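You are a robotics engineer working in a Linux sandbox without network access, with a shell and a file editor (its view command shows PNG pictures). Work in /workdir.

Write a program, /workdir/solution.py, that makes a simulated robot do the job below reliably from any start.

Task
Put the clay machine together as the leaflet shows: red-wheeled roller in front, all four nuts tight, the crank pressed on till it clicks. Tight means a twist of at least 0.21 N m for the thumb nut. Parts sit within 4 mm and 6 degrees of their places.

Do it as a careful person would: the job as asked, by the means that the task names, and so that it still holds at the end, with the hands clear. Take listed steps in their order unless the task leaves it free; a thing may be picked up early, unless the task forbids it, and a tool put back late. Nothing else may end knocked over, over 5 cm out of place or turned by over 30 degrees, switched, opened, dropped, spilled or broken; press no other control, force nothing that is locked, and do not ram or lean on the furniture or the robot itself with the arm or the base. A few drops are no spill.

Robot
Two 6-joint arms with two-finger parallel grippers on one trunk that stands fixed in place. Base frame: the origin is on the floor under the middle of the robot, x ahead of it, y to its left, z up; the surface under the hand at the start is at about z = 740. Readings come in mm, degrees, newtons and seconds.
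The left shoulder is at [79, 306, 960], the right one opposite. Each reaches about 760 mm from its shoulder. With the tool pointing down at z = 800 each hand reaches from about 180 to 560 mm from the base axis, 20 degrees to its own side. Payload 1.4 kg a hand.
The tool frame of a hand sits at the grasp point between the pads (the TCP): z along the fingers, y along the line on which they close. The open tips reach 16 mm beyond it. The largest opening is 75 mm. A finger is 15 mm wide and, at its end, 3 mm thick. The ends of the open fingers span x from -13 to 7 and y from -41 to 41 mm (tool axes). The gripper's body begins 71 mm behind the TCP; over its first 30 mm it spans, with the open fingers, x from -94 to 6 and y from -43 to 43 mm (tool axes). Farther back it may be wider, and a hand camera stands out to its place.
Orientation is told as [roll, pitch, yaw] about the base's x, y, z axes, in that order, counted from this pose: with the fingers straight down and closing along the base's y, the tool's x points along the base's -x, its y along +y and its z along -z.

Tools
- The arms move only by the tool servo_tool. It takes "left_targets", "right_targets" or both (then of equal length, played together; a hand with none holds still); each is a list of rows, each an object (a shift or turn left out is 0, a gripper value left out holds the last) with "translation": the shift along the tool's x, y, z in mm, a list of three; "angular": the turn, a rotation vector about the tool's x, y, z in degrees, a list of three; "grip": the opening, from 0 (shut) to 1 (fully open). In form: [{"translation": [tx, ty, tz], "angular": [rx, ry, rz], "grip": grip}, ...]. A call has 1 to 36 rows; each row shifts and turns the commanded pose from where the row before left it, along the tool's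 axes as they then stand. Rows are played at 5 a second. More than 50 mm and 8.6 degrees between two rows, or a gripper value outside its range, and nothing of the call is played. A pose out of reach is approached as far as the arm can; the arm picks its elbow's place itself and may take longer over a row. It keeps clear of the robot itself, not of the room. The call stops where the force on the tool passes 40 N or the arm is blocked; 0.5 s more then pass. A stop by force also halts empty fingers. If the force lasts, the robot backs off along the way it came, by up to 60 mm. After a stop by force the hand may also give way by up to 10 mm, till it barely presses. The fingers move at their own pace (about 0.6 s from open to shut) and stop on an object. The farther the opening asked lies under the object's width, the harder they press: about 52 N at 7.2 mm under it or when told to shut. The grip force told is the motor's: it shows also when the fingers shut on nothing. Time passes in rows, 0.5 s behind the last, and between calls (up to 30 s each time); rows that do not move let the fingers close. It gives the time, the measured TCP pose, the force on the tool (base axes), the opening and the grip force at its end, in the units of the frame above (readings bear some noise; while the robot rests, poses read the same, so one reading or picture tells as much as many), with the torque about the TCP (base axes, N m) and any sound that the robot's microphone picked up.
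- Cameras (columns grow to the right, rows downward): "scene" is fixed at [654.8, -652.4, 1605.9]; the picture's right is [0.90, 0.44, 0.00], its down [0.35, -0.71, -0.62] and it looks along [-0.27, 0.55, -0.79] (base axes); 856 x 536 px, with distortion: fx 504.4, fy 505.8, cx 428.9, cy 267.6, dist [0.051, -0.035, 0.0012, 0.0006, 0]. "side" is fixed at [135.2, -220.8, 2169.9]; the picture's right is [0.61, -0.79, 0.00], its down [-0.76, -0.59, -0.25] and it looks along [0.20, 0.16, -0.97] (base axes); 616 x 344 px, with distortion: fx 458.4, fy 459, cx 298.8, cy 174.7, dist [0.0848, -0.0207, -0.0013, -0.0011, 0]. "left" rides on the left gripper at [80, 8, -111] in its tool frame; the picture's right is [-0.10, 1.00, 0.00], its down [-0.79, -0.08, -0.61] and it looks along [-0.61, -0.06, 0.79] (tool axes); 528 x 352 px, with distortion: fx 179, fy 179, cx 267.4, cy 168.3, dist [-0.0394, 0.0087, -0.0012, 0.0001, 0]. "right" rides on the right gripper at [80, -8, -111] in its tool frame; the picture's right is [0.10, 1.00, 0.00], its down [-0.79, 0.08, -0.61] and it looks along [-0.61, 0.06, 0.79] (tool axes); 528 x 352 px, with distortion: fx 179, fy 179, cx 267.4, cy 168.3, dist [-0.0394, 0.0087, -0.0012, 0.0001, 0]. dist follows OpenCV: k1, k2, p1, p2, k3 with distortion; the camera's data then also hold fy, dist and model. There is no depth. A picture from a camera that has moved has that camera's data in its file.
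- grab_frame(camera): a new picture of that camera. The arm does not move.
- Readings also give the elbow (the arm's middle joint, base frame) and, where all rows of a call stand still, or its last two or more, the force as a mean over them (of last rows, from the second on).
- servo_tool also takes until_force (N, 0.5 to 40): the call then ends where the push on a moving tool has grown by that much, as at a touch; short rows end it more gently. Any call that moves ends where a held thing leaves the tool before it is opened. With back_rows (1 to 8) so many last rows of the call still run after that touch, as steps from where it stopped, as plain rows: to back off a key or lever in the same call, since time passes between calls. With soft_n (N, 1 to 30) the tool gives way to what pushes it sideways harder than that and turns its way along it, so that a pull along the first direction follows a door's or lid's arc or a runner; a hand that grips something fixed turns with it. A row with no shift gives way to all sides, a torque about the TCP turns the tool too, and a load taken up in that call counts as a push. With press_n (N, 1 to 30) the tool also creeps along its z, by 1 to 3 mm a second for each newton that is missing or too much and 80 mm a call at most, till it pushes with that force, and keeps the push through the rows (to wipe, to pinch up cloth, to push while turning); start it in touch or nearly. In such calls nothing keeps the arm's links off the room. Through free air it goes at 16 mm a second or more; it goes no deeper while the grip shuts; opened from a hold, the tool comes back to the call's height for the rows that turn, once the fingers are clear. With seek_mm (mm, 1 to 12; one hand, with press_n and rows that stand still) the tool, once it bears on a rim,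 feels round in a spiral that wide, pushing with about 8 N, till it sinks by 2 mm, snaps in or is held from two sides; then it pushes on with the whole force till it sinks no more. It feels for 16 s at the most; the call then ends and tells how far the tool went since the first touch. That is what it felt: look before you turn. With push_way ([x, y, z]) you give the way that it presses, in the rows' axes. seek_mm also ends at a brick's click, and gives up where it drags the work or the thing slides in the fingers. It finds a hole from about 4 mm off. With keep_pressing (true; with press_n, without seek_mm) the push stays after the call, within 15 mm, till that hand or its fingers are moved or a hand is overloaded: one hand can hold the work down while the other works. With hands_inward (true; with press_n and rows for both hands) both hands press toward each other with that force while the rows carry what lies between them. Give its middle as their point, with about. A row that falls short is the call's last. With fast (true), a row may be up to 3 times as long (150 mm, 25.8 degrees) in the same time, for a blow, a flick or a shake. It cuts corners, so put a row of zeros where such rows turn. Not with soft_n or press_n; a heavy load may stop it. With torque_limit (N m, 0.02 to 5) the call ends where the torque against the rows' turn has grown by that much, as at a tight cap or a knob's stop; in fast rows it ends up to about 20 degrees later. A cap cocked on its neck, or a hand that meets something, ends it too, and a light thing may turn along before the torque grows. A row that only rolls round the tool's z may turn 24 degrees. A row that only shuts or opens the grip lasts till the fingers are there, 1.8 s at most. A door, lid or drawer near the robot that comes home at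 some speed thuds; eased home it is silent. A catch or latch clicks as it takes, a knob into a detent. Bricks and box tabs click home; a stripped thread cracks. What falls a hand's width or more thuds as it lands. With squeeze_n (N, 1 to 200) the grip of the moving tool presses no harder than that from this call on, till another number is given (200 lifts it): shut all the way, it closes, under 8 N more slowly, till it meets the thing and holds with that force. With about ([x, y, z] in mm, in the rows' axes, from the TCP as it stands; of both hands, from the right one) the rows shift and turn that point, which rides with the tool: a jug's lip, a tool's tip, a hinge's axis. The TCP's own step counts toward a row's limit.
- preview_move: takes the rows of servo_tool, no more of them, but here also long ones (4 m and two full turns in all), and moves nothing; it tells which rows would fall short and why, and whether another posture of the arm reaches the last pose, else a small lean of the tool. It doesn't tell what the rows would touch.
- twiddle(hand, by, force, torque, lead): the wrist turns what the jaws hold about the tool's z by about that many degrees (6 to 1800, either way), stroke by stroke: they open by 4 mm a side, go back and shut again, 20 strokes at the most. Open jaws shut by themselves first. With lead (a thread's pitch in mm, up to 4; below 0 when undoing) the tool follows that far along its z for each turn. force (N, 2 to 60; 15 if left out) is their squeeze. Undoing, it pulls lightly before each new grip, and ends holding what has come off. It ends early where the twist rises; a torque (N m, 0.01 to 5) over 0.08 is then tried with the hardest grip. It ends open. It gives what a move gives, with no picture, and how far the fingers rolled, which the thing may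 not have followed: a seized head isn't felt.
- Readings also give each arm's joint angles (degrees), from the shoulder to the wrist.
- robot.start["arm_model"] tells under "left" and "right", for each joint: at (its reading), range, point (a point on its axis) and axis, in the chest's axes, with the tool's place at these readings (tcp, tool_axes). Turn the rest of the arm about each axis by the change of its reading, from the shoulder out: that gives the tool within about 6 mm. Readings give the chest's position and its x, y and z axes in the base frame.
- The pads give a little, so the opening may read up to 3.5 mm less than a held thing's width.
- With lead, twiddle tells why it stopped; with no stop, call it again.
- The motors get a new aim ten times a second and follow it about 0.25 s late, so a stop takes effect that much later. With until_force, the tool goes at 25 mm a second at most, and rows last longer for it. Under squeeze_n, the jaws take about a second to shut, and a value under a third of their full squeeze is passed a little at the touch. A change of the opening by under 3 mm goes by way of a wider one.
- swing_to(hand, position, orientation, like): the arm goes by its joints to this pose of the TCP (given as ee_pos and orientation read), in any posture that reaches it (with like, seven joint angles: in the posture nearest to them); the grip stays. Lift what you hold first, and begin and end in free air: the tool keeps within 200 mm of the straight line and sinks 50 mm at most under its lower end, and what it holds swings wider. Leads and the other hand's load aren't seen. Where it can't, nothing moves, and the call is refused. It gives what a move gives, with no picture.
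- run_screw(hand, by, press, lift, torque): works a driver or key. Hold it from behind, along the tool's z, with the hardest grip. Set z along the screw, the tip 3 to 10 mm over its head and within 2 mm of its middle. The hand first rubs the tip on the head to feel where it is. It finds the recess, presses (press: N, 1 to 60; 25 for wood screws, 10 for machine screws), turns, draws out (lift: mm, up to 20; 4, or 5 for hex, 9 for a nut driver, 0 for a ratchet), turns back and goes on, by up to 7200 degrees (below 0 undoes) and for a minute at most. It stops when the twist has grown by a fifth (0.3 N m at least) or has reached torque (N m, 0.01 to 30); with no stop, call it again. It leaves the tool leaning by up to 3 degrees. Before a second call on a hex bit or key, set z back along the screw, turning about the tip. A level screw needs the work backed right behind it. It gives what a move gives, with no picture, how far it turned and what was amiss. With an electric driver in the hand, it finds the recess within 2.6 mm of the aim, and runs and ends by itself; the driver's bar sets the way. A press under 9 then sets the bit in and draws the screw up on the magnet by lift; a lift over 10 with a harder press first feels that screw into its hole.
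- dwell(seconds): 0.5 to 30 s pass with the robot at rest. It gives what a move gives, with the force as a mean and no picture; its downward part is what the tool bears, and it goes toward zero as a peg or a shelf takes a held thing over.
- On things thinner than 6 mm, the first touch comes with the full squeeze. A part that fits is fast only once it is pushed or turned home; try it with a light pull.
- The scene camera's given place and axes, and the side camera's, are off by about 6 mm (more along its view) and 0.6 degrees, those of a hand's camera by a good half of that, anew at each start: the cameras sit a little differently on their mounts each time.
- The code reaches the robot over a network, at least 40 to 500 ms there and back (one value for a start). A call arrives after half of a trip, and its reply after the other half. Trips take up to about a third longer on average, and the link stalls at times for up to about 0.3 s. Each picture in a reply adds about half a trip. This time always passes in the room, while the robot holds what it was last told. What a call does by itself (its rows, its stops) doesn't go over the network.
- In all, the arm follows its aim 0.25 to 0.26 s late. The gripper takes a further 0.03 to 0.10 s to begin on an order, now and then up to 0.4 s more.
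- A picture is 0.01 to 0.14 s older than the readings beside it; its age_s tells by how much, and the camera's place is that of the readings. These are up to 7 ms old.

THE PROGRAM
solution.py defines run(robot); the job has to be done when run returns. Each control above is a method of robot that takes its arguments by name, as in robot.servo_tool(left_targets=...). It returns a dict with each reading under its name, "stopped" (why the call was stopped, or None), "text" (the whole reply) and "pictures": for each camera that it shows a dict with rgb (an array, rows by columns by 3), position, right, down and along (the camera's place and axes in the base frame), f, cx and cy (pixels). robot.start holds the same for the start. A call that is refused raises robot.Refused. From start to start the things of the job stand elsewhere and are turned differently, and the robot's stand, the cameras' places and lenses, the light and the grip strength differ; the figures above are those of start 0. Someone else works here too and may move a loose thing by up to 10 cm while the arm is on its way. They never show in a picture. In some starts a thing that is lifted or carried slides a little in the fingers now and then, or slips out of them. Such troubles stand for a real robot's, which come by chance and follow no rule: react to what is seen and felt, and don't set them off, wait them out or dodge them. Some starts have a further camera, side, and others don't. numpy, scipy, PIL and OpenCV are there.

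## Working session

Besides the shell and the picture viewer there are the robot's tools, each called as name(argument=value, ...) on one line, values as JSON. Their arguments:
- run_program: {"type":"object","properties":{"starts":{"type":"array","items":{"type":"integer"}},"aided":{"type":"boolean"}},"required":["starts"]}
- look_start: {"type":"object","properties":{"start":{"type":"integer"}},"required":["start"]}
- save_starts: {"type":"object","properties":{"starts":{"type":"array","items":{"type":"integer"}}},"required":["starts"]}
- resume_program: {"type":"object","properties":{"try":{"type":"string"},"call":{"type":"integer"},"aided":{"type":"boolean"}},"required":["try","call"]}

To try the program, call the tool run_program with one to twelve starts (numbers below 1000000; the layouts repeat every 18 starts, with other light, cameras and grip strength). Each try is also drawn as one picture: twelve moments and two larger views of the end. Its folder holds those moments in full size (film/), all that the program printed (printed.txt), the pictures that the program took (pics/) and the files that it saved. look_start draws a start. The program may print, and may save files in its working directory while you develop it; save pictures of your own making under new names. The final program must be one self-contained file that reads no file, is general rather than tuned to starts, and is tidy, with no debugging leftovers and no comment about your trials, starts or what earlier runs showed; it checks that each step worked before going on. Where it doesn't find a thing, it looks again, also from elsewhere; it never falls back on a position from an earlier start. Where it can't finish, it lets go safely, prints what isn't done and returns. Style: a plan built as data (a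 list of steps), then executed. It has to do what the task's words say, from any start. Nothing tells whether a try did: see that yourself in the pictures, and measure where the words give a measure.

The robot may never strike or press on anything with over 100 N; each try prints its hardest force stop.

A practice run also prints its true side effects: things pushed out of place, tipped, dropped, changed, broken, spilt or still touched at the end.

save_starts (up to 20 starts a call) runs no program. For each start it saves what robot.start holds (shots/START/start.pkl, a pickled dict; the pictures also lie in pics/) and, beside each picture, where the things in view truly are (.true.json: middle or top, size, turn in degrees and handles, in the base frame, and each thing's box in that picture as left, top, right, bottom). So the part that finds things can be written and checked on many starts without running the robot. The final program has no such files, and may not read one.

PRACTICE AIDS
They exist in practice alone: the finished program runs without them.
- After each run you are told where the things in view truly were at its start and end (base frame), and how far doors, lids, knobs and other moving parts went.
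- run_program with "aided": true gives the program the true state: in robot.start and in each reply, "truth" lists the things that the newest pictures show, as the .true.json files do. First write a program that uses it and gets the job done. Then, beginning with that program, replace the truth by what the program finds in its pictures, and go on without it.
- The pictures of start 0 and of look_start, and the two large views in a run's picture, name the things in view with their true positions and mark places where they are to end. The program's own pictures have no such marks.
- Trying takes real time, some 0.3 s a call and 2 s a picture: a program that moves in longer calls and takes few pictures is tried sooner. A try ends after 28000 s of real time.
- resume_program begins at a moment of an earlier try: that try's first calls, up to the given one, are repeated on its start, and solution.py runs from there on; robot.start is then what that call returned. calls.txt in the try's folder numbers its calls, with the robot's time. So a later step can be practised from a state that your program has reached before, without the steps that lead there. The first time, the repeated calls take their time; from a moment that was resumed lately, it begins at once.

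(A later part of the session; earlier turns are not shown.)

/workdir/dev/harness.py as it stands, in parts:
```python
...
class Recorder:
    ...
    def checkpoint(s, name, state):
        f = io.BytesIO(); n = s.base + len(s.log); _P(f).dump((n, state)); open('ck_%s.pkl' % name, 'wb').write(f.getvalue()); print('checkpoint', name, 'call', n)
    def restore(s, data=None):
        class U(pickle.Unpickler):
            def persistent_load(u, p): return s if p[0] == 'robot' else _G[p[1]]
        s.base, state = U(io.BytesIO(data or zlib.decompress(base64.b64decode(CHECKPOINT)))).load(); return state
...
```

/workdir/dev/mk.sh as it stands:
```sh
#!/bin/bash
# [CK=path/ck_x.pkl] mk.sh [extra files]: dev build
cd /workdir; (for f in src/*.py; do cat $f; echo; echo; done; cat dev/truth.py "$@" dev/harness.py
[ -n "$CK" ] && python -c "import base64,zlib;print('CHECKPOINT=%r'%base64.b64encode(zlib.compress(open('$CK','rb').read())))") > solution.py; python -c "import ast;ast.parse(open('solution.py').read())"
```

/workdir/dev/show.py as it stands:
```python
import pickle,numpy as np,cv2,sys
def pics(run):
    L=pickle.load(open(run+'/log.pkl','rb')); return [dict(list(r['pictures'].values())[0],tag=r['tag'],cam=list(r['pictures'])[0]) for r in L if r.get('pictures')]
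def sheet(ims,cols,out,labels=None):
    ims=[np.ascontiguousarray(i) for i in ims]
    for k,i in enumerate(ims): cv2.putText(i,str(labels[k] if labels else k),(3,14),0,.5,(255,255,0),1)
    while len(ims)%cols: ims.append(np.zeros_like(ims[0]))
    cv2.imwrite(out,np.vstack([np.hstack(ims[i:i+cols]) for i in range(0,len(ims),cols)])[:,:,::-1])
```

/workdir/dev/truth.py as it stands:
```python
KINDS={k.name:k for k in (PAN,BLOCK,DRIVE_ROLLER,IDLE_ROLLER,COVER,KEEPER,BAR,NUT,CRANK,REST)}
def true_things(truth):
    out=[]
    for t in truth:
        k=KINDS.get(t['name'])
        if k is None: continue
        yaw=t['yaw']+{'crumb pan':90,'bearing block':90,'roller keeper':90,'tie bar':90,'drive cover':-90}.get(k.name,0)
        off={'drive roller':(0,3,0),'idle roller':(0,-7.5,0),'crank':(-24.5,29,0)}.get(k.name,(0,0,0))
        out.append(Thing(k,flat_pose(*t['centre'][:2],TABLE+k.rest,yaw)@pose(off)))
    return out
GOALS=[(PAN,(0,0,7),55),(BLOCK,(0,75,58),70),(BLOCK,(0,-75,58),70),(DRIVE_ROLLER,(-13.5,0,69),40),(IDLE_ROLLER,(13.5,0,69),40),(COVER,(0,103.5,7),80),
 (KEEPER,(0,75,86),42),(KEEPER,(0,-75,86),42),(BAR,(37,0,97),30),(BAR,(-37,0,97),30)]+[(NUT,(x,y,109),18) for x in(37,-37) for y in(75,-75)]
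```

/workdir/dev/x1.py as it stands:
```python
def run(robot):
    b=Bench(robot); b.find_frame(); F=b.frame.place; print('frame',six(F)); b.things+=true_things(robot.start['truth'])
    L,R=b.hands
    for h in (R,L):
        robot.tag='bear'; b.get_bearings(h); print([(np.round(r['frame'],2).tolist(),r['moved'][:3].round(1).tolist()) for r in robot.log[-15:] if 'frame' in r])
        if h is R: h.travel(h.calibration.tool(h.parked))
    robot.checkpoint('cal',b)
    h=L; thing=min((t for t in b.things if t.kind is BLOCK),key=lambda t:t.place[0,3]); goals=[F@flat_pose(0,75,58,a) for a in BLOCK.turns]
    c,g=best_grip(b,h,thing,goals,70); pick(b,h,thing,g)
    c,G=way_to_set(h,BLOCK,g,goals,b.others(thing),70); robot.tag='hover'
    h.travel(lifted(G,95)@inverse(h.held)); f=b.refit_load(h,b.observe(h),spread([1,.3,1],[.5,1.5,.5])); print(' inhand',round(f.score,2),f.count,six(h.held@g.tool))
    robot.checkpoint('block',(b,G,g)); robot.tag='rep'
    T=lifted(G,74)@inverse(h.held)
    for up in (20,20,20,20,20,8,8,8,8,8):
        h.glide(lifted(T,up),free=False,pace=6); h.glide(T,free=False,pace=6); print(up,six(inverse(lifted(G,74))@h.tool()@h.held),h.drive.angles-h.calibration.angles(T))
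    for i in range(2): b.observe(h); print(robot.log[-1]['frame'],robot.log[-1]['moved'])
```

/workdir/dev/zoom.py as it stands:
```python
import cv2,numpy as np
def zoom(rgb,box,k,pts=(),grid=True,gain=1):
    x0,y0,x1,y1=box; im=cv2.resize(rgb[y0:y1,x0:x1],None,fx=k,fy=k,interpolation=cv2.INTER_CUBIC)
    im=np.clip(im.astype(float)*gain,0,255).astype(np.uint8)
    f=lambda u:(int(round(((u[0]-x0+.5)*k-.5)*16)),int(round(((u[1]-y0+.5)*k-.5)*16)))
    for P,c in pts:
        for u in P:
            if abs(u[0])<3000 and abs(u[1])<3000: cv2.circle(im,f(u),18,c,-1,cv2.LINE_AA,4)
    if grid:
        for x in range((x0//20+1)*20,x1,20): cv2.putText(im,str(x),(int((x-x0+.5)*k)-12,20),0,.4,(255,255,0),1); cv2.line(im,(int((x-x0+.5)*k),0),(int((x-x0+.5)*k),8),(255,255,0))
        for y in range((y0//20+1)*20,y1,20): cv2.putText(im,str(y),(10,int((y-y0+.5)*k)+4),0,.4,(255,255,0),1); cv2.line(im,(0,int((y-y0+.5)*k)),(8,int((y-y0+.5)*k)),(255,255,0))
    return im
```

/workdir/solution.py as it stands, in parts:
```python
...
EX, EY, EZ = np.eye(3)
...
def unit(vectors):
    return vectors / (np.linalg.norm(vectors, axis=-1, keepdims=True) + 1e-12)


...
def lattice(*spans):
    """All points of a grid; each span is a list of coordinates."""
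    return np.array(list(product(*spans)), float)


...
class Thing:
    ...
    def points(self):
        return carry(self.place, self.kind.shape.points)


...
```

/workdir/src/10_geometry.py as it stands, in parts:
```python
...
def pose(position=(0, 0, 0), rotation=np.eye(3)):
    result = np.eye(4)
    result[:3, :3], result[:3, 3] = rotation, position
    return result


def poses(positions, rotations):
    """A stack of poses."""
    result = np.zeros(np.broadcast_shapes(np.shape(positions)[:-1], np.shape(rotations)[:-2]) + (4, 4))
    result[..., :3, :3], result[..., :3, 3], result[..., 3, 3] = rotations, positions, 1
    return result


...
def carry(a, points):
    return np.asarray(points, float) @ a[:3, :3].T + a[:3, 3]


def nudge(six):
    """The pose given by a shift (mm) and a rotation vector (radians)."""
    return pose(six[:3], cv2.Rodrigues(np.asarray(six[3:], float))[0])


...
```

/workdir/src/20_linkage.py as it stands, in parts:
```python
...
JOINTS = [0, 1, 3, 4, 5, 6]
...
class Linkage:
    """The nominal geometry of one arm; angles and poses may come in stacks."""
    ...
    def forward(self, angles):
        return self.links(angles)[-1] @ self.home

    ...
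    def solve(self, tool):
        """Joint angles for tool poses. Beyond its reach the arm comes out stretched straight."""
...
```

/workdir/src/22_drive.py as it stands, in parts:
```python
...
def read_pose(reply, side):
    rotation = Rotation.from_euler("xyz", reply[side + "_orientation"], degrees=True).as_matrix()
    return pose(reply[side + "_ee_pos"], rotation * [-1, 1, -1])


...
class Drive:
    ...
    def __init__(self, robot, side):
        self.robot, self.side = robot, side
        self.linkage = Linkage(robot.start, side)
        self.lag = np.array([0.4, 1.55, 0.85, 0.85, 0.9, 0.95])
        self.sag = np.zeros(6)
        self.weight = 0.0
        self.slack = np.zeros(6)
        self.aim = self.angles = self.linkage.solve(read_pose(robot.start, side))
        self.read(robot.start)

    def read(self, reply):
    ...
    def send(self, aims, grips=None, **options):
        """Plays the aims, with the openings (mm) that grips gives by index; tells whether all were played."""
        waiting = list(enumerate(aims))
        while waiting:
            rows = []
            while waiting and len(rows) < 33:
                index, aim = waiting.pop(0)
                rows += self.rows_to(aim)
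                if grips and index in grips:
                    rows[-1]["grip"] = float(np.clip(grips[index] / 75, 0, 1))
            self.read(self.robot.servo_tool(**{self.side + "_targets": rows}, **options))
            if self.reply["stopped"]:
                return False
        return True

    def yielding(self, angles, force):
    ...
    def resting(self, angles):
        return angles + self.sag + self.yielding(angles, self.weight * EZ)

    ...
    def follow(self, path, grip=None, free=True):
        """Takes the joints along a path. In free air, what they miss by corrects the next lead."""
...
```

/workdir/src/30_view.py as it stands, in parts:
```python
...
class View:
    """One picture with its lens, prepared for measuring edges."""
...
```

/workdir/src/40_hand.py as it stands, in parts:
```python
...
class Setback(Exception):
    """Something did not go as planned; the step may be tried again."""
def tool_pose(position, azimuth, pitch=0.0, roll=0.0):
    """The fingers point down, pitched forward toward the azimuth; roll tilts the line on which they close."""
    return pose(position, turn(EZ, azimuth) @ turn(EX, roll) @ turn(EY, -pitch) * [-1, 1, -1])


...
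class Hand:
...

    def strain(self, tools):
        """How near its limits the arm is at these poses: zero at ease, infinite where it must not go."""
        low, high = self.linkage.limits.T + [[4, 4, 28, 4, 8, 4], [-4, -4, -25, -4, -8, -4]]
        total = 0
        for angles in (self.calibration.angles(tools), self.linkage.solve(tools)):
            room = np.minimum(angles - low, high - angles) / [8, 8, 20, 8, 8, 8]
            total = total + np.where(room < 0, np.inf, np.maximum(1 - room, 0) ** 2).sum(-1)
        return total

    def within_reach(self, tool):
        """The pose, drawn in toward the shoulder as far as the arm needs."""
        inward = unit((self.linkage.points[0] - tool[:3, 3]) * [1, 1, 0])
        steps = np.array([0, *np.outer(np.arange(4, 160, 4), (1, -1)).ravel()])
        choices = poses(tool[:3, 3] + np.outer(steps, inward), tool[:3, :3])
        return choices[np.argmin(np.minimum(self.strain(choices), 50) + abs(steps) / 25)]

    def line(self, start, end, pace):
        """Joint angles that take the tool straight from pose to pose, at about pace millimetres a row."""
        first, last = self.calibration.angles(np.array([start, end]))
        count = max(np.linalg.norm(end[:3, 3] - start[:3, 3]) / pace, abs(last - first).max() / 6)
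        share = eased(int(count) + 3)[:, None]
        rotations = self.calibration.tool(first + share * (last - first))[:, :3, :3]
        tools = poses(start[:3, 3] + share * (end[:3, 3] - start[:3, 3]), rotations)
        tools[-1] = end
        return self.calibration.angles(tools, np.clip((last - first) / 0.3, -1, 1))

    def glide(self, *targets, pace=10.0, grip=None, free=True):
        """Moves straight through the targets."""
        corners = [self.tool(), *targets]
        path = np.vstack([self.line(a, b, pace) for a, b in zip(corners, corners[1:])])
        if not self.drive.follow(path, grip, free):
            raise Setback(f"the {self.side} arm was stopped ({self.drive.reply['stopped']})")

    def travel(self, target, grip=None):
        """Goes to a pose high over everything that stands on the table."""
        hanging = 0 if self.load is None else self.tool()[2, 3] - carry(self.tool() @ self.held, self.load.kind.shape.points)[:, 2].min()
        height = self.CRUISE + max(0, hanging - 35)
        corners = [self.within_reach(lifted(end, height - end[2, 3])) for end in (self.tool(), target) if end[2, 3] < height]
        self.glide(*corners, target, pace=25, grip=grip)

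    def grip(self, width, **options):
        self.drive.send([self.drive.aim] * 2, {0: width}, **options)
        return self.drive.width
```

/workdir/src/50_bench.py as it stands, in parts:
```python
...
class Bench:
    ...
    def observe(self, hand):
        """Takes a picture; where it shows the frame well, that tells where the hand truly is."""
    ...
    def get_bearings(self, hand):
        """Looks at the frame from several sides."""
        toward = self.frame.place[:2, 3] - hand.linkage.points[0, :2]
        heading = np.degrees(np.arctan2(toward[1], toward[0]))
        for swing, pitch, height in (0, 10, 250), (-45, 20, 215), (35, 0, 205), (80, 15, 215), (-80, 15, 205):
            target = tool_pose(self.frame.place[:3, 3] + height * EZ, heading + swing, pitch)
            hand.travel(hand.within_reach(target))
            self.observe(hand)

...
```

run_program(starts=[16], aided=true)

```text
start 16: the program ran to its end; ended at 258 s after 78 calls; force stops 0; side effects: none; picture: runs/011_start16/film.png
truly, at the start (base frame, mm): crumb pan middle [295.0, -232.0, 750.0], turned -85.0 degrees; bearing block middle [508.0, 368.0, 754.0], turned 144.0 degrees; roller keeper middle [622.0, 191.0, 752.0], turned -20.0 degrees; tie bar middle [412.0, -242.0, 746.0], turned 106.0 degrees; bearing block middle [421.0, 257.0, 754.0], turned -111.0 degrees; roller keeper middle [688.0, 333.0, 752.0], turned -1.0 degrees; tie bar middle [500.0, -272.0, 746.0], turned 81.0 degrees; drive roller middle [296.0, -41.0, 760.0], turned -13.0 degrees; idle roller middle [357.0, -44.0, 760.0], turned -13.0 degrees; drive cover middle [393.0, 382.0, 791.0], turned 53.0 degrees; crank middle [578.0, -194.0, 750.0], turned -8.0 degrees;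 thumb nut middle [387.0, 187.0, 748.0], turned -62.0 degrees; thumb nut middle [357.0, 115.0, 748.0], turned 4.0 degrees; thumb nut middle [504.0, 228.0, 748.0], turned 23.0 degrees; thumb nut middle [559.0, 152.0, 748.0], turned -59.0 degrees; roller rest middle [327.0, -44.0, 747.0], turned -103.0 degrees
truly, at the end (base frame, mm): crumb pan middle [295.0, -232.0, 750.0], turned -85.0 degrees; bearing block middle [508.0, 368.0, 754.0], turned 144.0 degrees; roller keeper middle [622.0, 191.0, 752.0], turned -20.0 degrees; tie bar middle [412.0, -242.0, 746.0], turned 106.0 degrees; bearing block middle [421.0, 257.0, 754.0], turned -111.0 degrees; roller keeper middle [688.0, 333.0, 752.0], turned -1.0 degrees; tie bar middle [500.0, -272.0, 746.0], turned 81.0 degrees; drive roller middle [298.0, -37.0, 760.0], turned 165.0 degrees; idle roller middle [358.0, -44.0, 760.0], turned -15.0 degrees; drive cover middle [393.0, 382.0, 791.0], turned 53.0 degrees; crank middle [578.0, -194.0, 750.0], turned -8.0 degrees; thumb nut middle [387.0, 187.0, 748.0], turned -62.0 degrees; thumb nut middle [357.0, 115.0, 748.0], turned 4.0 degrees; thumb nut middle [504.0, 228.0, 748.0], turned 23.0 degrees; thumb nut middle [559.0, 152.0, 748.0], turned -59.0 degrees; roller rest middle [328.0, -43.0, 747.0], turned -104.0 degrees
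frame [510.   -17.62 740.     0.     0.     0.01]
[([0.59, 1246.0], [12.9, -20.1, 3.2]), ([0.64, 1419.0], [-1.6, -1.1, -0.4]), ([0.59, 1154.0], [-0.0, -1.1, -0.8]), ([0.64, 993.0], [1.3, 0.5, -1.1]), ([0.66, 1251.0], [-1.1, -0.2, 0.7])]
[([0.64, 993.0], [1.3, 0.5, -1.1]), ([0.66, 1251.0], [-1.1, -0.2, 0.7]), ([0.62, 1523.0], [-5.2, -11.2, -1.0]), ([0.62, 1143.0], [4.2, 4.2, 0.4]), ([0.59, 1259.0], [-2.2, 0.4, -0.4]), ([0.62, 1390.0], [-0.2, -0.1, -0.3]), ([0.59, 1299.0], [-0.5, 0.4, -0.3])]
checkpoint cal call 21
pick bearing block left pitch 22.5 az 0 ok True True miss [ -50.75 -117.3   107.3 ] width 0.0
 inhand 0.09 278 [ -8.57   0.   123.4    0.   -15.71   0.  ] [1.42 0.45 2.11 0.35 1.23 0.46]
 inhand 0.08 277 [ -8.57   0.   123.4    0.   -15.71   0.  ]
checkpoint block call 37
20 [-149.89   20.09 -153.01   14.95   11.8   -12.65] [ 12.46  -3.73  40.35 -18.85   6.04   0.12]
20 [-149.08   20.42 -152.8    14.88   11.73  -12.71] [ 12.36  -3.88  40.43 -18.96   6.05  -0.07]
20 [-147.76   19.71 -152.55   14.79   11.64  -12.62] [ 12.3   -3.66  39.91 -18.78   6.    -0.03]
20 [-148.36   20.8  -153.57   14.9    11.82  -12.64] [ 12.24  -3.55  40.04 -18.82   6.01  -0.11]
20 [-149.64   20.89 -153.65   14.91   11.87  -12.67] [ 12.32  -3.75  40.52 -19.     5.94  -0.04]
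8 [-149.07   19.86 -153.31   14.89   11.73  -12.73] [ 12.42  -3.74  40.28 -18.94   6.04  -0.02]
8 [-147.98   20.23 -152.44   14.82   11.59  -12.79] [ 12.32  -3.9   40.32 -18.99   6.05  -0.21]
8 [-146.24   18.58 -150.59   14.58   11.22  -12.66] [ 12.33  -4.1   40.09 -18.98   6.04  -0.07]
8 [-146.36   18.23 -151.11   14.68   11.3   -12.98] [ 12.42  -3.82  39.75 -18.82   6.13  -0.28]
8 [-147.65   19.83 -152.13   14.82   11.59  -12.81] [ 12.33  -3.75  39.97 -18.79   6.05  -0.2 ]
(np.float64(0.5813877005284075), 446) [-1.53 -0.33 -1.34  0.   -0.    0.  ]
(np.float64(0.5843591081854147), 447) [-0.22  0.05 -0.15  0.    0.   -0.  ]
```

```bash
cd /workdir && cat > dev/lg.py <<'E'
exec(open('/workdir/dev/env.py').read()); exec(open('/workdir/dev/truth.py').read()); exec(open('/workdir/dev/harness.py').read())
def load(n=None):
    d=sorted(glob.glob('/workdir/runs/%s*'%(n or '')))[-1]; st,L=pickle.load(open(d+'/log.pkl','rb')); return d,st,L
def brief(L,a=0,b=None):
    for r in L[a:b]:
        if r['call']=='grab_frame': print(r['n'],r['tag'],'pic',r['args']['camera'],np.round(r.get('frame',0),2),r.get('part',(0,0,0))[:3],r.get('load',(0,0,0))[:3]); continue
        h='left' if 'left_targets' in r['args'] or r['args'].get('hand')=='left' else 'right'
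        print(r['n'],r['tag'],h[0],len(r['args'].get(h+'_targets',[])),'t%.1f'%r['time_s'],r[h+'_ee_pos'],np.array(r[h+'_joint angles'])[JOINTS],r[h+'_width'],r[h+'_contact_force'],r['stopped'] or '')
def view_of(r):
    v=View(next(iter(r['pictures'].values())))
    if 'camera' in r: v.camera=r['camera']
    return v
E
python -c "
exec(open('dev/lg.py').read()); d,st,L=load(); brief(L,0,30)
for r in L[:26]:
    if r['call']=='servo_tool': print(r['n'],r['text'][:200].split('time_s')[0])
"; head -30 runs/011_start16/calls.txt
```

```text
1 bear r 12 t6.4 [411.3, -80.0, 989.4] [32.1 35.1 55.5 79.7 90.1  0. ] 75.1 [3.6, 2.4, 1.1] 
2 bear pic right [   0.59 1246.  ] (0, 0, 0) (0, 0, 0)
3 bear r 13 t10.5 [475.4, -17.9, 965.7] [ 35.2  43.1  48.8  69.  104.9  53. ] 75.1 [2.5, 2.6, 1.9] 
4 bear pic right [   0.64 1419.  ] (0, 0, 0) (0, 0, 0)
5 bear r 17 t15.3 [399.4, -61.4, 948.9] [ 37.5  37.8  60.7  76.2  90.2 -22.3] 75.1 [3.8, 1.4, 1.7] 
6 bear pic right [   0.59 1154.  ] (0, 0, 0) (0, 0, 0)
7 bear r 17 t19.6 [429.1, -47.6, 962.3] [ 34.2  35.5  61.   74.5  75.8 -69.9] 75.1 [2.6, 2.7, 0.5] 
8 bear pic right [  0.64 993.  ] (0, 0, 0) (0, 0, 0)
9 bear r 33 t27.6 [446.8, -36.0, 951.2] [ 34.4  39.   57.9  75.6 105.1  89. ] 75.1 [1.6, 0.3, 0.2] 
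10 bear pic right [   0.66 1251.  ] (0, 0, 0) (0, 0, 0)
11 bear r 19 t32.2 [275.2, -187.1, 1015.0] [23.1  1.9 94.6 82.5 89.2 22.5] 75.1 [-0.5, 0.8, 0.2] 
12 bear l 20 t36.9 [399.4, 63.6, 987.6] [34.8 34.7 56.5 79.1 89.9  0.1] 74.8 [-5.2, 3.6, -5.1] 
13 bear pic left [   0.62 1523.  ] (0, 0, 0) (0, 0, 0)
14 bear l 12 t41.1 [457.7, 39.8, 952.5] [ 32.1  46.6  44.5  77.3  76.5 -43.2] 74.8 [-3.7, 1.7, -1.5] 
15 bear pic left [   0.62 1143.  ] (0, 0, 0) (0, 0, 0)
16 bear l 17 t45.9 [389.1, 85.3, 946.1] [30.4 39.4 59.6 83.3 91.9 32.9] 74.8 [-1.3, 1.1, -0.7] 
17 bear pic left [   0.59 1259.  ] (0, 0, 0) (0, 0, 0)
18 bear l 16 t50.5 [410.8, 70.2, 955.6] [ 33.9  35.3  62.5  81.4 106.3  80.6] 74.8 [0.6, 0.5, -1.0] 
19 bear pic left [   0.62 1390.  ] (0, 0, 0) (0, 0, 0)
20 bear l 33 t54.0 [407.4, 67.5, 952.1] [33.4 45.8 46.6 87.4 95.7 25.6] 74.8 [-8.4, 6.9, -4.2] 
21 bear pic left [   0.59 1299.  ] (0, 0, 0) (0, 0, 0)
22 pick l 33 t55.7 [406.9, 66.2, 952.0] [33.5 45.8 46.7 87.3 95.6 27.1] 74.8 [-2.6, 1.9, -0.6] 
23 pick pic left [   0.61 1312.  ] ('bearing block', np.float64(0.5789138959483358), 282) (0, 0, 0)
24 pick l 33 t57.1 [406.8, 65.7, 951.9] [33.5 45.8 46.7 87.3 95.6 27.6] 74.8 [-2.8, 2.0, 0.2] 
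25 pick l 2 t58.1 [406.7, 65.8, 951.9] [33.5 45.8 46.7 87.4 95.6 27.9] 74.8 [-2.1, 3.3, -0.7] 
26 pick pic left [   0.6 1317. ] ('bearing block', np.float64(0.5795857464617877), 282) (0, 0, 0)
27 pick l 33 t59.3 [406.7, 65.5, 951.7] [33.5 45.8 46.6 87.4 95.6 28.1] 74.8 [-4.6, 3.9, -1.1] 
28 pick l 22 t64.3 [379.7, 141.2, 877.0] [27.7 26.5 94.8 53.9 97.4 17.6] 74.8 [-1.8, 0.1, -3.2] 
29 pick l 33 t65.5 [394.8, 59.8, 935.9] [35.3 45.4 51.4 85.2 96.6 30. ] 74.8 [-10.1, 6.8, -2.9] 
30 pick l 3 t66.7 [391.5, 61.7, 937.4] [35.3 46.  50.1 87.2 96.7 30.7] 74.8 [-9.9, 7.3, -3.6] 
1 
3 
5 
7 
9 
11 
12 
14 
16 
18 
20 
22 
24 
25 
1 6.4 s servo_tool
2 6.4 s grab_frame
3 10.5 s servo_tool
4 10.6 s grab_frame
5 15.3 s servo_tool
6 15.4 s grab_frame
7 19.6 s servo_tool
8 19.7 s grab_frame
9 27.6 s servo_tool
10 27.6 s grab_frame
11 32.2 s servo_tool
12 36.9 s servo_tool
13 36.9 s grab_frame
14 41.1 s servo_tool
15 41.2 s grab_frame
16 45.9 s servo_tool
17 46.0 s grab_frame
18 50.5 s servo_tool
19 50.5 s grab_frame
20 54.0 s servo_tool
21 54.0 s grab_frame
22 55.7 s servo_tool
23 55.8 s grab_frame
24 57.1 s servo_tool
25 58.1 s servo_tool
26 58.2 s grab_frame
27 59.3 s servo_tool
28 64.3 s servo_tool
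29 65.5 s servo_tool
30 66.7 s servo_tool
```

```bash
cd /workdir && python -c "
exec(open('dev/lg.py').read()); d,st,L=load()
print(L[19]['text']); print(L[21]['text'][:700]); print(L[8]['text'][:500])
for r in L:
    if r['call']=='servo_tool' and not r['text'].startswith('time_s'): print(r['n'],r['text'].split('time_s')[0][:300])
print(np.array([x['translation']+x['angular'] for x in L[19]['args']['left_targets']]))
print(L[19].keys())
"
```

```text
time_s: 54.0
left_ee_pos: [407.4, 67.5, 952.1]
left_orientation: [5.1, -2.7, -7.9]
left_contact_force: [-8.4, 6.9, -4.2]
left_ft_torque: [-0.02, -0.12, 0.07]
left_width: 74.8
left_grip_force: 0.0
left_joint angles: [33.4, 45.8, 0.0, 46.6, 87.4, 95.7, 25.6]
left_elbow: [235.0, 185.1, 1142.4]
left hand out of reach, approached as far as the arm can: row 13 (row 13: joint 4 at its end (1 is at the shoulder); short by 2.0 mm and 4.0 degrees)
right_ee_pos: [275.3, -187.2, 1014.4]
right_orientation: [1.1, -0.4, 0.6]
right_contact_force: [0.0, -1.1, -0.4]
right_ft_torque: [0.0, 0.0, -0.01]
right_width: 75.1
right_grip_force: 0.0
right_joint angles: [23.1, 2.0, 0.0, 94.7, 82.5, 89.2, 22.5]
right_elbow: [86.7, -286.8, 1224.6]
left joints allow a turn about the tool's z of: [150.0, -90.0]
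chest position: [-0.1, 0.1, 960.0]
chest axes: [[1.0, 0.0, 0.0], [0.0, 1.0, 0.0], [0.0, 0.0, 1.0]]
time_s: 55.7
left_ee_pos: [406.9, 66.2, 952.0]
left_orientation: [4.9, -2.8, -6.5]
left_contact_force: [-2.6, 1.9, -0.6]
left_ft_torque: [-0.06, -0.09, -0.12]
left_width: 74.8
left_grip_force: 0.1
left_joint angles: [33.5, 45.8, 0.0, 46.7, 87.3, 95.6, 27.1]
left_elbow: [233.1, 183.4, 1140.8]
left hand out of reach, approached as far as the arm can: row 1 (row 1: joint 4 at its end (1 is at the shoulder); short by 2.0 mm and 4.0 degrees)
right_ee_pos: [275.3, -187.2, 1014.4]
right_orientation: [1.1, -0.4, 0.6]
right_contact_force: [-1.0, 0.3, 0.9]
right_ft_torque: [-0.06, -0.01, 0.0]
right_width: 75.1
right_grip_force: 0.1
right_joint angles: [23.1, 2.0, 0.0, 94.7, 82.5, 89.2, 22.5]
right_elb
time_s: 27.6
left_ee_pos: [277.5, 440.3, 1010.7]
left_orientation: [0.0, 0.4, 0.9]
left_contact_force: [-0.8, -0.6, -0.4]
left_ft_torque: [0.01, 0.0, 0.0]
left_width: 74.8
left_grip_force: 0.1
left_joint angles: [-28.2, 6.0, 0.0, 91.3, 83.0, 90.2, -27.4]
left_elbow: [101.5, 323.1, 1224.3]
right_ee_pos: [446.8, -36.0, 951.2]
right_orientation: [7.5, -15.1, -56.6]
right_contact_force: [1.6, 0.3, 0.2]
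right_ft_torque: [0.06, 0.02, 0.02]
right_width: 75.1
right_grip_force: 0.0
right_joint angles: [3
[[ 4.4  -3.04  6.69 -0.54  1.38  2.11]
 [-2.19  4.26  0.68 -0.89  0.5   1.42]
 [ 0.13 -0.07  0.03  0.1   0.48  2.58]
 [ 0.16 -0.1   0.04  0.16  0.63  3.48]
 [ 0.19 -0.12  0.04  0.26  0.76  4.3 ]
 [ 0.2  -0.15  0.05  0.37  0.86  5.04]
 [ 0.2  -0.17  0.06  0.51  0.93  5.71]
 [ 0.19 -0.19  0.07  0.66  0.96  6.29]
 [ 0.17 -0.19  0.1   0.83  0.95  6.8 ]
 [ 0.14 -0.19  0.13  0.99  0.89  7.23]
 [ 1.97 -2.59 -0.34  0.58  0.37  4.21]
 [ 1.64 -2.7  -0.24  0.6   0.33  4.21]
 [ 0.09 -0.15  0.21  1.28  0.65  7.85]
 [ 0.07 -0.12  0.27  1.39  0.48  8.04]
 [ 0.05 -0.08  0.34  1.47  0.28  8.16]
 [ 0.04 -0.04  0.41  1.5   0.08  8.19]
 [-0.51  0.03 -6.84  0.61 -1.53  4.09]
 [-0.74 -0.02 -6.78  0.5  -1.57  4.11]
 [ 0.13  0.03  0.57  1.45 -0.34  8.03]
 [ 0.17  0.05  0.63  1.35 -0.52  7.84]
 [ 0.2   0.06  0.67  1.23 -0.67  7.56]
 [ 0.22  0.07  0.69  1.08 -0.78  7.21]
 [ 0.23  0.06  0.69  0.92 -0.86  6.78]
 [ 0.23  0.06  0.67  0.76 -0.88  6.27]
 [ 5.33  3.49 -0.43  0.46 -0.93  4.85]
 [ 0.2   0.04  0.57  0.46 -0.81  5.03]
 [ 0.17  0.04  0.5   0.34 -0.72  4.29]
 [ 0.14  0.03  0.41  0.23 -0.6   3.47]
 [ 0.11  0.02  0.31  0.15 -0.46  2.57]
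 [ 0.07  0.01  0.19  0.08 -0.29  1.6 ]
 [ 0.02  0.    0.07  0.03 -0.1   0.55]
 [-0.    0.   -0.   -0.   -0.    0.  ]
 [ 1.29 -0.83  6.7   1.34  1.2  -0.98]]
dict_keys(['stopped', 'text', 'time_s', 'left_ee_pos', 'left_orientation', 'left_contact_force', 'left_ft_torque', 'left_width', 'left_grip_force', 'left_joint angles', 'left_elbow', 'left hand out of reach, approached as far as the arm can', 'right_ee_pos', 'right_orientation', 'right_contact_force', 'right_ft_torque', 'right_width', 'right_grip_force', 'right_joint angles', 'right_elbow', "left joints allow a turn about the tool's z of", 'chest position', 'chest axes', 'truth', 'pictures', 'call', 'args', 'tag', 'n'])
```

```bash
cd /workdir
python - <<'E'
p='/workdir/src/40_hand.py'; s=open(p).read()
s=s.replace('''        rotations = self.calibration.tool(first + share * (last - first))[:, :3, :3]
        tools = poses(start[:3, 3] + share * (end[:3, 3] - start[:3, 3]), rotations)
        tools[-1] = end
        return self.calibration.angles(tools, np.clip((last - first) / 0.3, -1, 1))
''','''        arc = self.calibration.tool(first + share * (last - first))
        straight = start[:3, 3] + share * (end[:3, 3] - start[:3, 3])
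        allowed = np.minimum(self.room(arc), 0) - 1
        for bow in np.linspace(0, 1, 6):
            tools = poses(straight + bow * (arc[:, :3, 3] - straight), arc[:, :3, :3])
            if (self.room(tools) > allowed).all():
                break
        return self.calibration.angles(tools, np.clip((last - first) / 0.3, -1, 1))
''')
s=s.replace('''    def strain(self, tools):
        """How near its limits the arm is at these poses: zero at ease, infinite where it must not go."""
        low, high = self.linkage.limits.T + [[4, 4, 28, 4, 8, 4], [-4, -4, -25, -4, -8, -4]]
        total = 0
        for angles in (self.calibration.angles(tools), self.linkage.solve(tools)):
            room = np.minimum(angles - low, high - angles) / [8, 8, 20, 8, 8, 8]
            total = total + np.where(room < 0, np.inf, np.maximum(1 - room, 0) ** 2).sum(-1)
        return total
''','''    def room(self, tools):
        """The degrees that each joint has left at these poses, as it is read and as it truly stands."""
        low, high = self.linkage.limits.T + [[4, 4, 28, 4, 8, 4], [-4, -4, -25, -4, -8, -4]]
        angles = np.array([self.calibration.angles(tools), self.linkage.solve(tools)])
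        return np.minimum(angles - low, high - angles).min(0)

    def strain(self, tools):
        """How near its limits the arm is at these poses: zero at ease, infinite where it must not go."""
        room = self.room(tools) / [8, 8, 20, 8, 8, 8]
        return np.where(room < 0, np.inf, 2 * np.maximum(1 - room, 0) ** 2).sum(-1)
''')
open(p,'w').write(s)
p='/workdir/src/22_drive.py'; s=open(p).read()
s=s.replace('''            if self.reply["stopped"]:
                return False
        return True
''','''            if any("out of reach" in key for key in self.reply):
                self.adrift = True
            if self.reply["stopped"] or self.adrift:
                return False
        return True

    def anchor(self):
        """Commands the present pose outright, so that the aim is known again."""
        self.aim, self.adrift = self.resting(self.angles), False
        tool = self.linkage.forward(self.aim)
        orientation = Rotation.from_matrix(tool[:3, :3] * [-1, 1, -1]).as_euler("xyz", degrees=True)
        self.read(self.robot.swing_to(hand=self.side, position=tool[:3, 3].tolist(), orientation=orientation.tolist(),
                                      like=self.reply[self.side + "_joint angles"]))
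''')
s=s.replace('''        self.weight = 0.0
''','''        self.weight = 0.0
        self.adrift = False
''')
open(p,'w').write(s)
p='/workdir/dev/x1.py'; s=open(p).read()
s=s.replace("    robot.checkpoint('cal',b)\n","""    robot.checkpoint('cal',b)
    d=L.drive; q=d.angles.copy(); a=d.aim.copy(); print('sag',d.sag,d.lag); d.send(np.linspace(a,a+[0,0,0,16,0,0],6)); print(d.adrift,d.angles,d.aim); d.anchor(); print(d.reply['text'][:400],d.angles,d.aim); d.follow(np.linspace(d.angles,q,6)); print(d.angles-q)
""")
open(p,'w').write(s)
E
dev/mk.sh dev/x0.py dev/x1.py
```

```text
(no output)
```

run_program(starts=[16], aided=true)

```text
start 16: the program crashed; ended at 45 s after 16 calls; force stops 0; side effects: none; picture: runs/012_start16/film.png
truly, at the start (base frame, mm): crumb pan middle [295.0, -232.0, 750.0], turned -85.0 degrees; bearing block middle [508.0, 368.0, 754.0], turned 144.0 degrees; roller keeper middle [622.0, 191.0, 752.0], turned -20.0 degrees; tie bar middle [412.0, -242.0, 746.0], turned 106.0 degrees; bearing block middle [421.0, 257.0, 754.0], turned -111.0 degrees; roller keeper middle [688.0, 333.0, 752.0], turned -1.0 degrees; tie bar middle [500.0, -272.0, 746.0], turned 81.0 degrees; drive roller middle [296.0, -41.0, 760.0], turned -13.0 degrees; idle roller middle [357.0, -44.0, 760.0], turned -13.0 degrees; drive cover middle [393.0, 382.0, 791.0], turned 53.0 degrees; crank middle [578.0, -194.0, 750.0], turned -8.0 degrees; thumb nut middle [387.0, 187.0, 748.0], turned -62.0 degrees; thumb nut middle [357.0, 115.0, 748.0], turned 4.0 degrees; thumb nut middle [504.0, 228.0, 748.0], turned 23.0 degrees; thumb nut middle [559.0, 152.0, 748.0], turned -59.0 degrees; roller rest middle [327.0, -44.0, 747.0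], turned -103.0 degrees
truly, at the end (base frame, mm): crumb pan middle [295.0, -232.0, 750.0], turned -85.0 degrees; bearing block middle [508.0, 368.0, 754.0], turned 144.0 degrees; roller keeper middle [622.0, 191.0, 752.0], turned -20.0 degrees; tie bar middle [412.0, -242.0, 746.0], turned 106.0 degrees; bearing block middle [421.0, 257.0, 754.0], turned -111.0 degrees; roller keeper middle [688.0, 333.0, 752.0], turned -1.0 degrees; tie bar middle [500.0, -272.0, 746.0], turned 81.0 degrees; drive roller middle [296.0, -41.0, 760.0], turned -13.0 degrees; idle roller middle [357.0, -44.0, 760.0], turned -13.0 degrees; drive cover middle [393.0, 382.0, 791.0], turned 53.0 degrees; crank middle [578.0, -194.0, 750.0], turned -8.0 degrees; thumb nut middle [387.0, 187.0, 748.0], turned -62.0 degrees; thumb nut middle [357.0, 115.0, 748.0], turned 4.0 degrees; thumb nut middle [504.0, 228.0, 748.0], turned 23.0 degrees; thumb nut middle [559.0, 152.0, 748.0], turned -59.0 degrees; roller rest middle [327.0, -44.0, 747.0], turned -103.0 degrees
frame [510.   -17.62 740.     0.     0.     0.01]
[([0.59, 1238.0], [12.5, -20.4, 2.9]), ([0.64, 1419.0], [-1.3, -1.0, -0.4]), ([0.61, 1112.0], [-0.4, -1.0, -0.5]), ([0.65, 997.0], [1.4, 0.2, -1.2]), ([0.65, 1256.0], [-0.8, 0.0, 0.5])]
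Traceback (most recent call last):
  File "solution.py", line 1189, in run
    try: _run(rec)
         ~~~~^^^^^
  File "solution.py", line 1142, in run
    robot.tag='bear'; b.get_bearings(h); print([(np.round(r['frame'],2).tolist(),r['moved'][:3].round(1).tolist()) for r in robot.log[-15:] if 'frame' in r])
                      ~~~~~~~~~~~~~~^^^
  File "solution.py", line 1076, in get_bearings
    hand.travel(hand.within_reach(target))
    ~~~~~~~~~~~^^^^^^^^^^^^^^^^^^^^^^^^^^^
  File "solution.py", line 883, in travel
    self.glide(*corners, target, pace=25, grip=grip)
    ~~~~~~~~~~^^^^^^^^^^^^^^^^^^^^^^^^^^^^^^^^^^^^^^
  File "solution.py", line 876, in glide
    raise Setback(f"the {self.side} arm was stopped ({self.drive.reply['stopped']})")
<run_path>.Setback: the left arm was stopped (None)
```

```bash
cd /workdir && python -c "
exec(open('dev/lg.py').read()); d,st,L=load(); brief(L,10)
r=L[-1]; print(r['text'][:700])
A=Linkage(st,'left'); T=read_pose(st,'left')
for r in L:
    for x in r['args'].get('left_targets',[]):
        T=T@nudge(np.r_[x['translation'],np.radians(x['angular'])])
        if r is L[-1]: print(A.solve(T))
print(A.limits)
"
```

```text
11 bear r 19 t32.1 [275.2, -187.1, 1014.1] [23.2  1.9 94.8 82.4 89.3 22.6] 75.1 [-0.8, 1.0, 0.0] 
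12 bear l 20 t36.7 [399.5, 63.1, 987.0] [34.8 35.1 56.1 79.4 89.8  0.2] 74.8 [-3.9, 2.8, -4.5] 
13 bear pic left [   0.61 1524.  ] (0, 0, 0) (0, 0, 0)
14 bear l 12 t40.8 [444.8, 44.3, 958.2] [ 32.7  43.7  48.1  77.6  77.5 -42.5] 74.8 [3.3, -1.6, 1.1] 
15 bear pic left [   0.63 1150.  ] (0, 0, 0) (0, 0, 0)
16 bear l 17 t44.5 [432.5, 49.5, 928.4] [32.2 55.  35.4 87.3 88.5 12.1] 74.8 [-1.7, 0.6, 1.3] 
time_s: 44.5
left_ee_pos: [432.5, 49.5, 928.4]
left_orientation: [-2.0, -2.0, -20.1]
left_contact_force: [-1.7, 0.6, 1.3]
left_ft_torque: [-0.1, 0.02, -0.07]
left_width: 74.8
left_grip_force: 0.0
left_joint angles: [32.2, 55.0, 0.0, 35.4, 87.3, 88.5, 12.1]
left_elbow: [262.5, 174.0, 1111.9]
left hand out of reach, approached as far as the arm can: row 11 (row 11: joint 4 at its end (1 is at the shoulder); short by 4.0 mm and 7.0 degrees)
right_ee_pos: [275.2, -187.3, 1013.8]
right_orientation: [1.0, -0.4, 0.5]
right_contact_force: [-1.1, -0.5, 0.7]
right_ft_torque: [0.0, 0.0, -0.02]
right_width: 75.1
right_grip_force: 0.1
right_joint angles: [23.1, 2.0, 0.0, 94.8, 82.4, 89.3, 22.6]
right_elb
[ 32.72  45.36  46.79  78.61  78.73 -40.37]
[ 32.7   46.23  45.58  79.45  79.25 -37.6 ]
[ 32.67  47.58  43.71  80.74  80.06 -33.32]
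[ 32.63  49.32  41.31  82.41  81.11 -27.8 ]
[ 32.16  51.37  38.48  84.36  82.34 -21.33]
[ 32.11  53.62  35.36  86.52  83.69 -14.17]
[32.05 56.01 32.06 88.8  85.13 -6.59]
[32.   58.43 28.7  91.13 86.59  1.12]
[31.94 60.81 25.43 93.4  88.02  8.69]
[31.89 63.04 22.35 95.54 89.38 15.85]
[31.84 65.04 19.61 97.44 90.61 22.33]
[31.8  66.68 17.4  99.01 91.65 27.84]
[ 31.77  67.82  15.97 100.08  92.46  32.12]
[ 31.75  68.34  15.48 100.55  92.99  34.89]
[ 31.74  68.45  15.44 100.64  93.17  35.88]
[ 31.74  68.45  15.44 100.64  93.17  35.88]
[32.16 67.06 16.11 99.96 92.27 34.9 ]
[[-148.  173.]
 [ -88.  118.]
 [   2.  175.]
 [ -88.   88.]
 [   2.  178.]
 [-118.  118.]]
```

```bash
cd /workdir && python - <<'E'
p='/workdir/src/40_hand.py'; s=open(p).read()
a=s.index('    def within_reach'); b=s.index('    def line')
s=s[:a]+'''    def within_reach(self, tool):
        """The pose, drawn in toward the shoulder and tilted outward as far as the arm needs."""
        inward = unit((self.linkage.points[0] - tool[:3, 3]) * [1, 1, 0])
        steps, tilts = lattice(np.arange(-60, 240, 5), np.arange(0, 41, 2.5)).T
        rotations = Rotation.from_rotvec(np.outer(tilts, np.cross(EZ, inward)), degrees=True).as_matrix()
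        choices = poses(tool[:3, 3] + np.outer(steps, inward), rotations @ tool[:3, :3])
        return choices[np.argmin(self.strain(choices) + abs(steps) / 25 + tilts / 8)]

'''+s[b:]
s=s.replace('''        corners = [self.tool(), *targets]
''','''        if self.room(np.array(targets)).min() < -2.5:
            raise Setback(f"the {self.side} arm cannot reach there")
        if self.drive.adrift:
            self.drive.anchor()
        corners = [self.tool(), *targets]
''')
open(p,'w').write(s)
E
dev/mk.sh dev/x0.py dev/x1.py; wc -l solution.py src/*
```

```text
  1195 solution.py
     8 src/00_head.py
   174 src/10_geometry.py
    71 src/20_linkage.py
   103 src/22_drive.py
   120 src/25_shapes.py
    46 src/27_parts.py
   185 src/30_view.py
    74 src/32_calibration.py
    95 src/40_hand.py
    88 src/45_grasps.py
   121 src/50_bench.py
  2280 total
```

run_program(starts=[16], aided=true)

```text
start 16: the program crashed; ended at 29 s after 10 calls; force stops 0; side effects: none; picture: runs/013_start16/film.png
truly, at the start (base frame, mm): crumb pan middle [295.0, -232.0, 750.0], turned -85.0 degrees; bearing block middle [508.0, 368.0, 754.0], turned 144.0 degrees; roller keeper middle [622.0, 191.0, 752.0], turned -20.0 degrees; tie bar middle [412.0, -242.0, 746.0], turned 106.0 degrees; bearing block middle [421.0, 257.0, 754.0], turned -111.0 degrees; roller keeper middle [688.0, 333.0, 752.0], turned -1.0 degrees; tie bar middle [500.0, -272.0, 746.0], turned 81.0 degrees; drive roller middle [296.0, -41.0, 760.0], turned -13.0 degrees; idle roller middle [357.0, -44.0, 760.0], turned -13.0 degrees; drive cover middle [393.0, 382.0, 791.0], turned 53.0 degrees; crank middle [578.0, -194.0, 750.0], turned -8.0 degrees; thumb nut middle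 [387.0, 187.0, 748.0], turned -62.0 degrees; thumb nut middle [357.0, 115.0, 748.0], turned 4.0 degrees; thumb nut middle [504.0, 228.0, 748.0], turned 23.0 degrees; thumb nut middle [559.0, 152.0, 748.0], turned -59.0 degrees; roller rest middle [327.0, -44.0, 747.0], turned -103.0 degrees
truly, at the end (base frame, mm): crumb pan middle [295.0, -232.0, 750.0], turned -85.0 degrees; bearing block middle [508.0, 368.0, 754.0], turned 144.0 degrees; roller keeper middle [622.0, 191.0, 752.0], turned -20.0 degrees; tie bar middle [412.0, -242.0, 746.0], turned 106.0 degrees; bearing block middle [421.0, 257.0, 754.0], turned -111.0 degrees; roller keeper middle [688.0, 333.0, 752.0], turned -1.0 degrees; tie bar middle [500.0, -272.0, 746.0], turned 81.0 degrees; drive roller middle [296.0, -41.0, 760.0], turned -13.0 degrees; idle roller middle [357.0, -44.0, 760.0], turned -13.0 degrees; drive cover middle [393.0, 382.0, 791.0], turned 53.0 degrees; crank middle [578.0, -194.0, 750.0], turned -8.0 degrees; thumb nut middle [387.0, 187.0, 748.0], turned -62.0 degrees; thumb nut middle [357.0, 115.0, 748.0], turned 4.0 degrees; thumb nut middle [504.0, 228.0, 748.0], turned 23.0 degrees; thumb nut middle [559.0, 152.0, 748.0], turned -59.0 degrees; roller rest middle [327.0, -44.0, 747.0], turned -103.0 degrees
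frame [510.   -17.62 740.     0.     0.     0.01]
[([0.61, 970.0], [17.3, -20.4, 6.2]), ([0.64, 814.0], [-0.5, 0.3, 0.3]), ([0.63, 1004.0], [-0.2, 0.2, -0.1]), ([0.63, 1001.0], [1.2, -0.4, -1.5]), ([0.68, 964.0], [-0.5, -0.0, 0.1])]
Traceback (most recent call last):
  File "solution.py", line 1194, in run
    try: _run(rec)
         ~~~~^^^^^
  File "solution.py", line 1148, in run
    if h is R: h.travel(h.calibration.tool(h.parked))
               ~~~~~~~~^^^^^^^^^^^^^^^^^^^^^^^^^^^^^^
  File "solution.py", line 888, in travel
    self.glide(*corners, target, pace=25, grip=grip)
    ~~~~~~~~~~^^^^^^^^^^^^^^^^^^^^^^^^^^^^^^^^^^^^^^
  File "solution.py", line 875, in glide
    raise Setback(f"the {self.side} arm cannot reach there")
<run_path>.Setback: the right arm cannot reach there
```

```bash
cd /workdir && python - <<'E'
p='/workdir/src/50_bench.py'; s=open(p).read()
a=s.index("        for swing, pitch, height"); b=s.index("            self.observe(hand)")
s=s[:a]+'''        for swing, pitch, distance in (0, 20, 205), (-45, 25, 175), (25, 35, 200), (75, 15, 170), (-75, 10, 160):
            target = tool_pose(carry(self.frame.place, (0, 10, 50)), heading + swing, pitch) @ pose((-15, 0, -distance))
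            hand.travel(hand.within_reach(target))
'''+s[b:]
open(p,'w').write(s)
p='/workdir/src/40_hand.py'; s=open(p).read()
s=s.replace('''    def grip(self''','''    def park(self):
        self.travel(self.within_reach(self.calibration.tool(self.parked)))

    def grip(self''')
open(p,'w').write(s)
E
sed -i 's/h.travel(h.calibration.tool(h.parked))/h.park()/' dev/x1.py; dev/mk.sh dev/x0.py dev/x1.py
```

```text
(no output)
```

run_program(starts=[16], aided=true)

```text
start 16: the program ran to its end; ended at 129 s after 58 calls; force stops 0; side effects: mac block is still touched; picture: runs/014_start16/film.png
truly, at the start (base frame, mm): crumb pan middle [295.0, -232.0, 750.0], turned -85.0 degrees; bearing block middle [508.0, 368.0, 754.0], turned 144.0 degrees; roller keeper middle [622.0, 191.0, 752.0], turned -20.0 degrees; tie bar middle [412.0, -242.0, 746.0], turned 106.0 degrees; bearing block middle [421.0, 257.0, 754.0], turned -111.0 degrees; roller keeper middle [688.0, 333.0, 752.0], turned -1.0 degrees; tie bar middle [500.0, -272.0, 746.0], turned 81.0 degrees; drive roller middle [296.0, -41.0, 760.0], turned -13.0 degrees; idle roller middle [357.0, -44.0, 760.0], turned -13.0 degrees; drive cover middle [393.0, 382.0, 791.0], turned 53.0 degrees; crank middle [578.0, -194.0, 750.0], turned -8.0 degrees; thumb nut middle [387.0, 187.0, 748.0], turned -62.0 degrees; thumb nut middle [357.0, 115.0, 748.0], turned 4.0 degrees; thumb nut middle [504.0, 228.0, 748.0], turned 23.0 degrees; thumb nut middle [559.0, 152.0, 748.0], turned -59.0 degrees; roller rest middle [327.0, -44.0, 747.0], turned -103.0 degrees
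truly, at the end (base frame, mm): crumb pan middle [295.0, -232.0, 750.0], turned -85.0 degrees; bearing block middle [508.0, 368.0, 754.0], turned 144.0 degrees; roller keeper middle [622.0, 191.0, 752.0], turned -20.0 degrees; tie bar middle [412.0, -242.0, 746.0], turned 106.0 degrees; bearing block middle [511.0, 65.0, 890.0], turned -90.0 degrees; roller keeper middle [688.0, 333.0, 752.0], turned -1.0 degrees; tie bar middle [500.0, -272.0, 746.0], turned 81.0 degrees; drive roller middle [296.0, -41.0, 760.0], turned -13.0 degrees; idle roller middle [357.0, -44.0, 760.0], turned -13.0 degrees; drive cover middle [393.0, 382.0, 791.0], turned 53.0 degrees; crank middle [578.0, -194.0, 750.0], turned -8.0 degrees; thumb nut middle [387.0, 187.0, 748.0], turned -62.0 degrees; thumb nut middle [357.0, 115.0, 748.0], turned 4.0 degrees; thumb nut middle [504.0, 228.0, 748.0], turned 23.0 degrees; thumb nut middle [559.0, 152.0, 748.0], turned -59.0 degrees; roller rest middle [327.0, -44.0, 747.0], turned -103.0 degrees
frame [510.   -17.62 740.     0.     0.     0.01]
[([0.62, 1427.0], [14.9, -21.4, 3.9]), ([0.65, 1427.0], [-1.3, 0.1, 0.6]), ([0.64, 1128.0], [-0.7, 0.1, 0.4]), ([0.61, 1069.0], [0.3, 0.6, -0.1]), ([0.64, 1204.0], [0.1, -0.6, 0.2])]
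[([0.61, 1069.0], [0.3, 0.6, -0.1]), ([0.64, 1204.0], [0.1, -0.6, 0.2]), ([0.65, 1198.0], [-5.2, -7.7, -1.1]), ([0.64, 1095.0], [1.6, 1.8, -1.5]), ([0.6, 1450.0], [-0.3, -0.2, 0.6]), ([0.59, 1256.0], [0.5, 0.3, 0.4]), ([0.65, 1161.0], [0.9, 0.2, 0.1])]
checkpoint cal call 21
sag [ 0.02 -0.15 -0.23  0.12  0.05 -0.  ] [0.42 1.63 0.92 0.98 0.92 1.05]
False [ 33.59  48.04  46.21  81.05  82.21 -73.31] [ 33.68  47.68  45.62  82.69  82.08 -73.21]
time_s: 61.0
left_ee_pos: [462.3, 56.2, 933.5]
left_orientation: [1.7, -8.7, -107.3]
left_contact_force: [-2.7, 0.6, -0.5]
left_ft_torque: [0.04, 0.02, 0.02]
left_width: 74.8
left_grip_force: 0.0
left_joint angles: [33.5, 48.1, 0.0, 46.1, 81.7, 82.2, -73.3]
left_elbow: [239.5, 179.3, 1137.2]
right_ee_pos: [276.5, -188.1, 1018.1]
right_orientation: [4.9, -9.7, 0.1]
right_contact_force: [-1.7, 0.2,  [ 33.54  48.11  46.04  81.75  82.13 -73.34] [ 33.6   47.89  45.98  81.17  82.25 -73.31]
[-0.07 -0.09 -0.06 -0.11 -0.11  0.13]
pick bearing block left pitch 22.5 az 0 ok True True miss [-2.85  0.13 -1.85] width 17.3
 inhand 0.59 120 [-3.61 -0.07  0.49  1.21 -0.87 -0.09] [1.   0.25 0.54 0.53 0.36 0.26]
 inhand 0.67 121 [-3.6  -0.05  0.41  1.31 -0.97 -0.03]
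checkpoint block call 36
20 [ 2.09  0.55  1.75 -0.16 -0.35  0.27] [-0.09 -0.05 -0.3  -0.06  0.1   0.17]
20 [0.03 1.42 0.2  0.02 0.08 0.09] [-0.11 -0.16  0.09  0.05 -0.03 -0.06]
20 [ 1.52  0.67  1.54 -0.08 -0.25  0.15] [-0.07 -0.07 -0.26  0.02  0.08  0.01]
20 [ 0.81  0.17  1.83 -0.01 -0.16  0.1 ] [ 0.05 -0.   -0.42  0.26  0.12  0.06]
20 [ 1.26  0.16  2.85 -0.07 -0.31  0.07] [ 0.02 -0.18 -0.4   0.19  0.13 -0.01]
8 [-0.18  0.27 -0.22 -0.07  0.04 -0.01] [ 0.02 -0.13  0.17 -0.11 -0.1  -0.04]
8 [ 1.63  0.53  1.18  0.   -0.34  0.09] [-0.03 -0.08 -0.13 -0.15  0.2  -0.04]
8 [ 1.16 -0.34  1.33 -0.27 -0.18 -0.02] [-0.05 -0.07 -0.19 -0.08 -0.17 -0.07]
8 [ 0.09  0.61 -1.05 -0.1   0.05  0.03] [-0.08 -0.11  0.33 -0.3  -0.1  -0.05]
8 [ 1.54 -0.29  1.63 -0.27 -0.27  0.05] [-0.07 -0.07 -0.24 -0.09 -0.09 -0.  ]
(np.float64(0.6141834219249372), 1338) [-0.37 -0.11 -0.38  0.   -0.    0.  ]
(np.float64(0.61570008390683), 1338) [-0.09 -0.04 -0.08  0.   -0.    0.  ]
```

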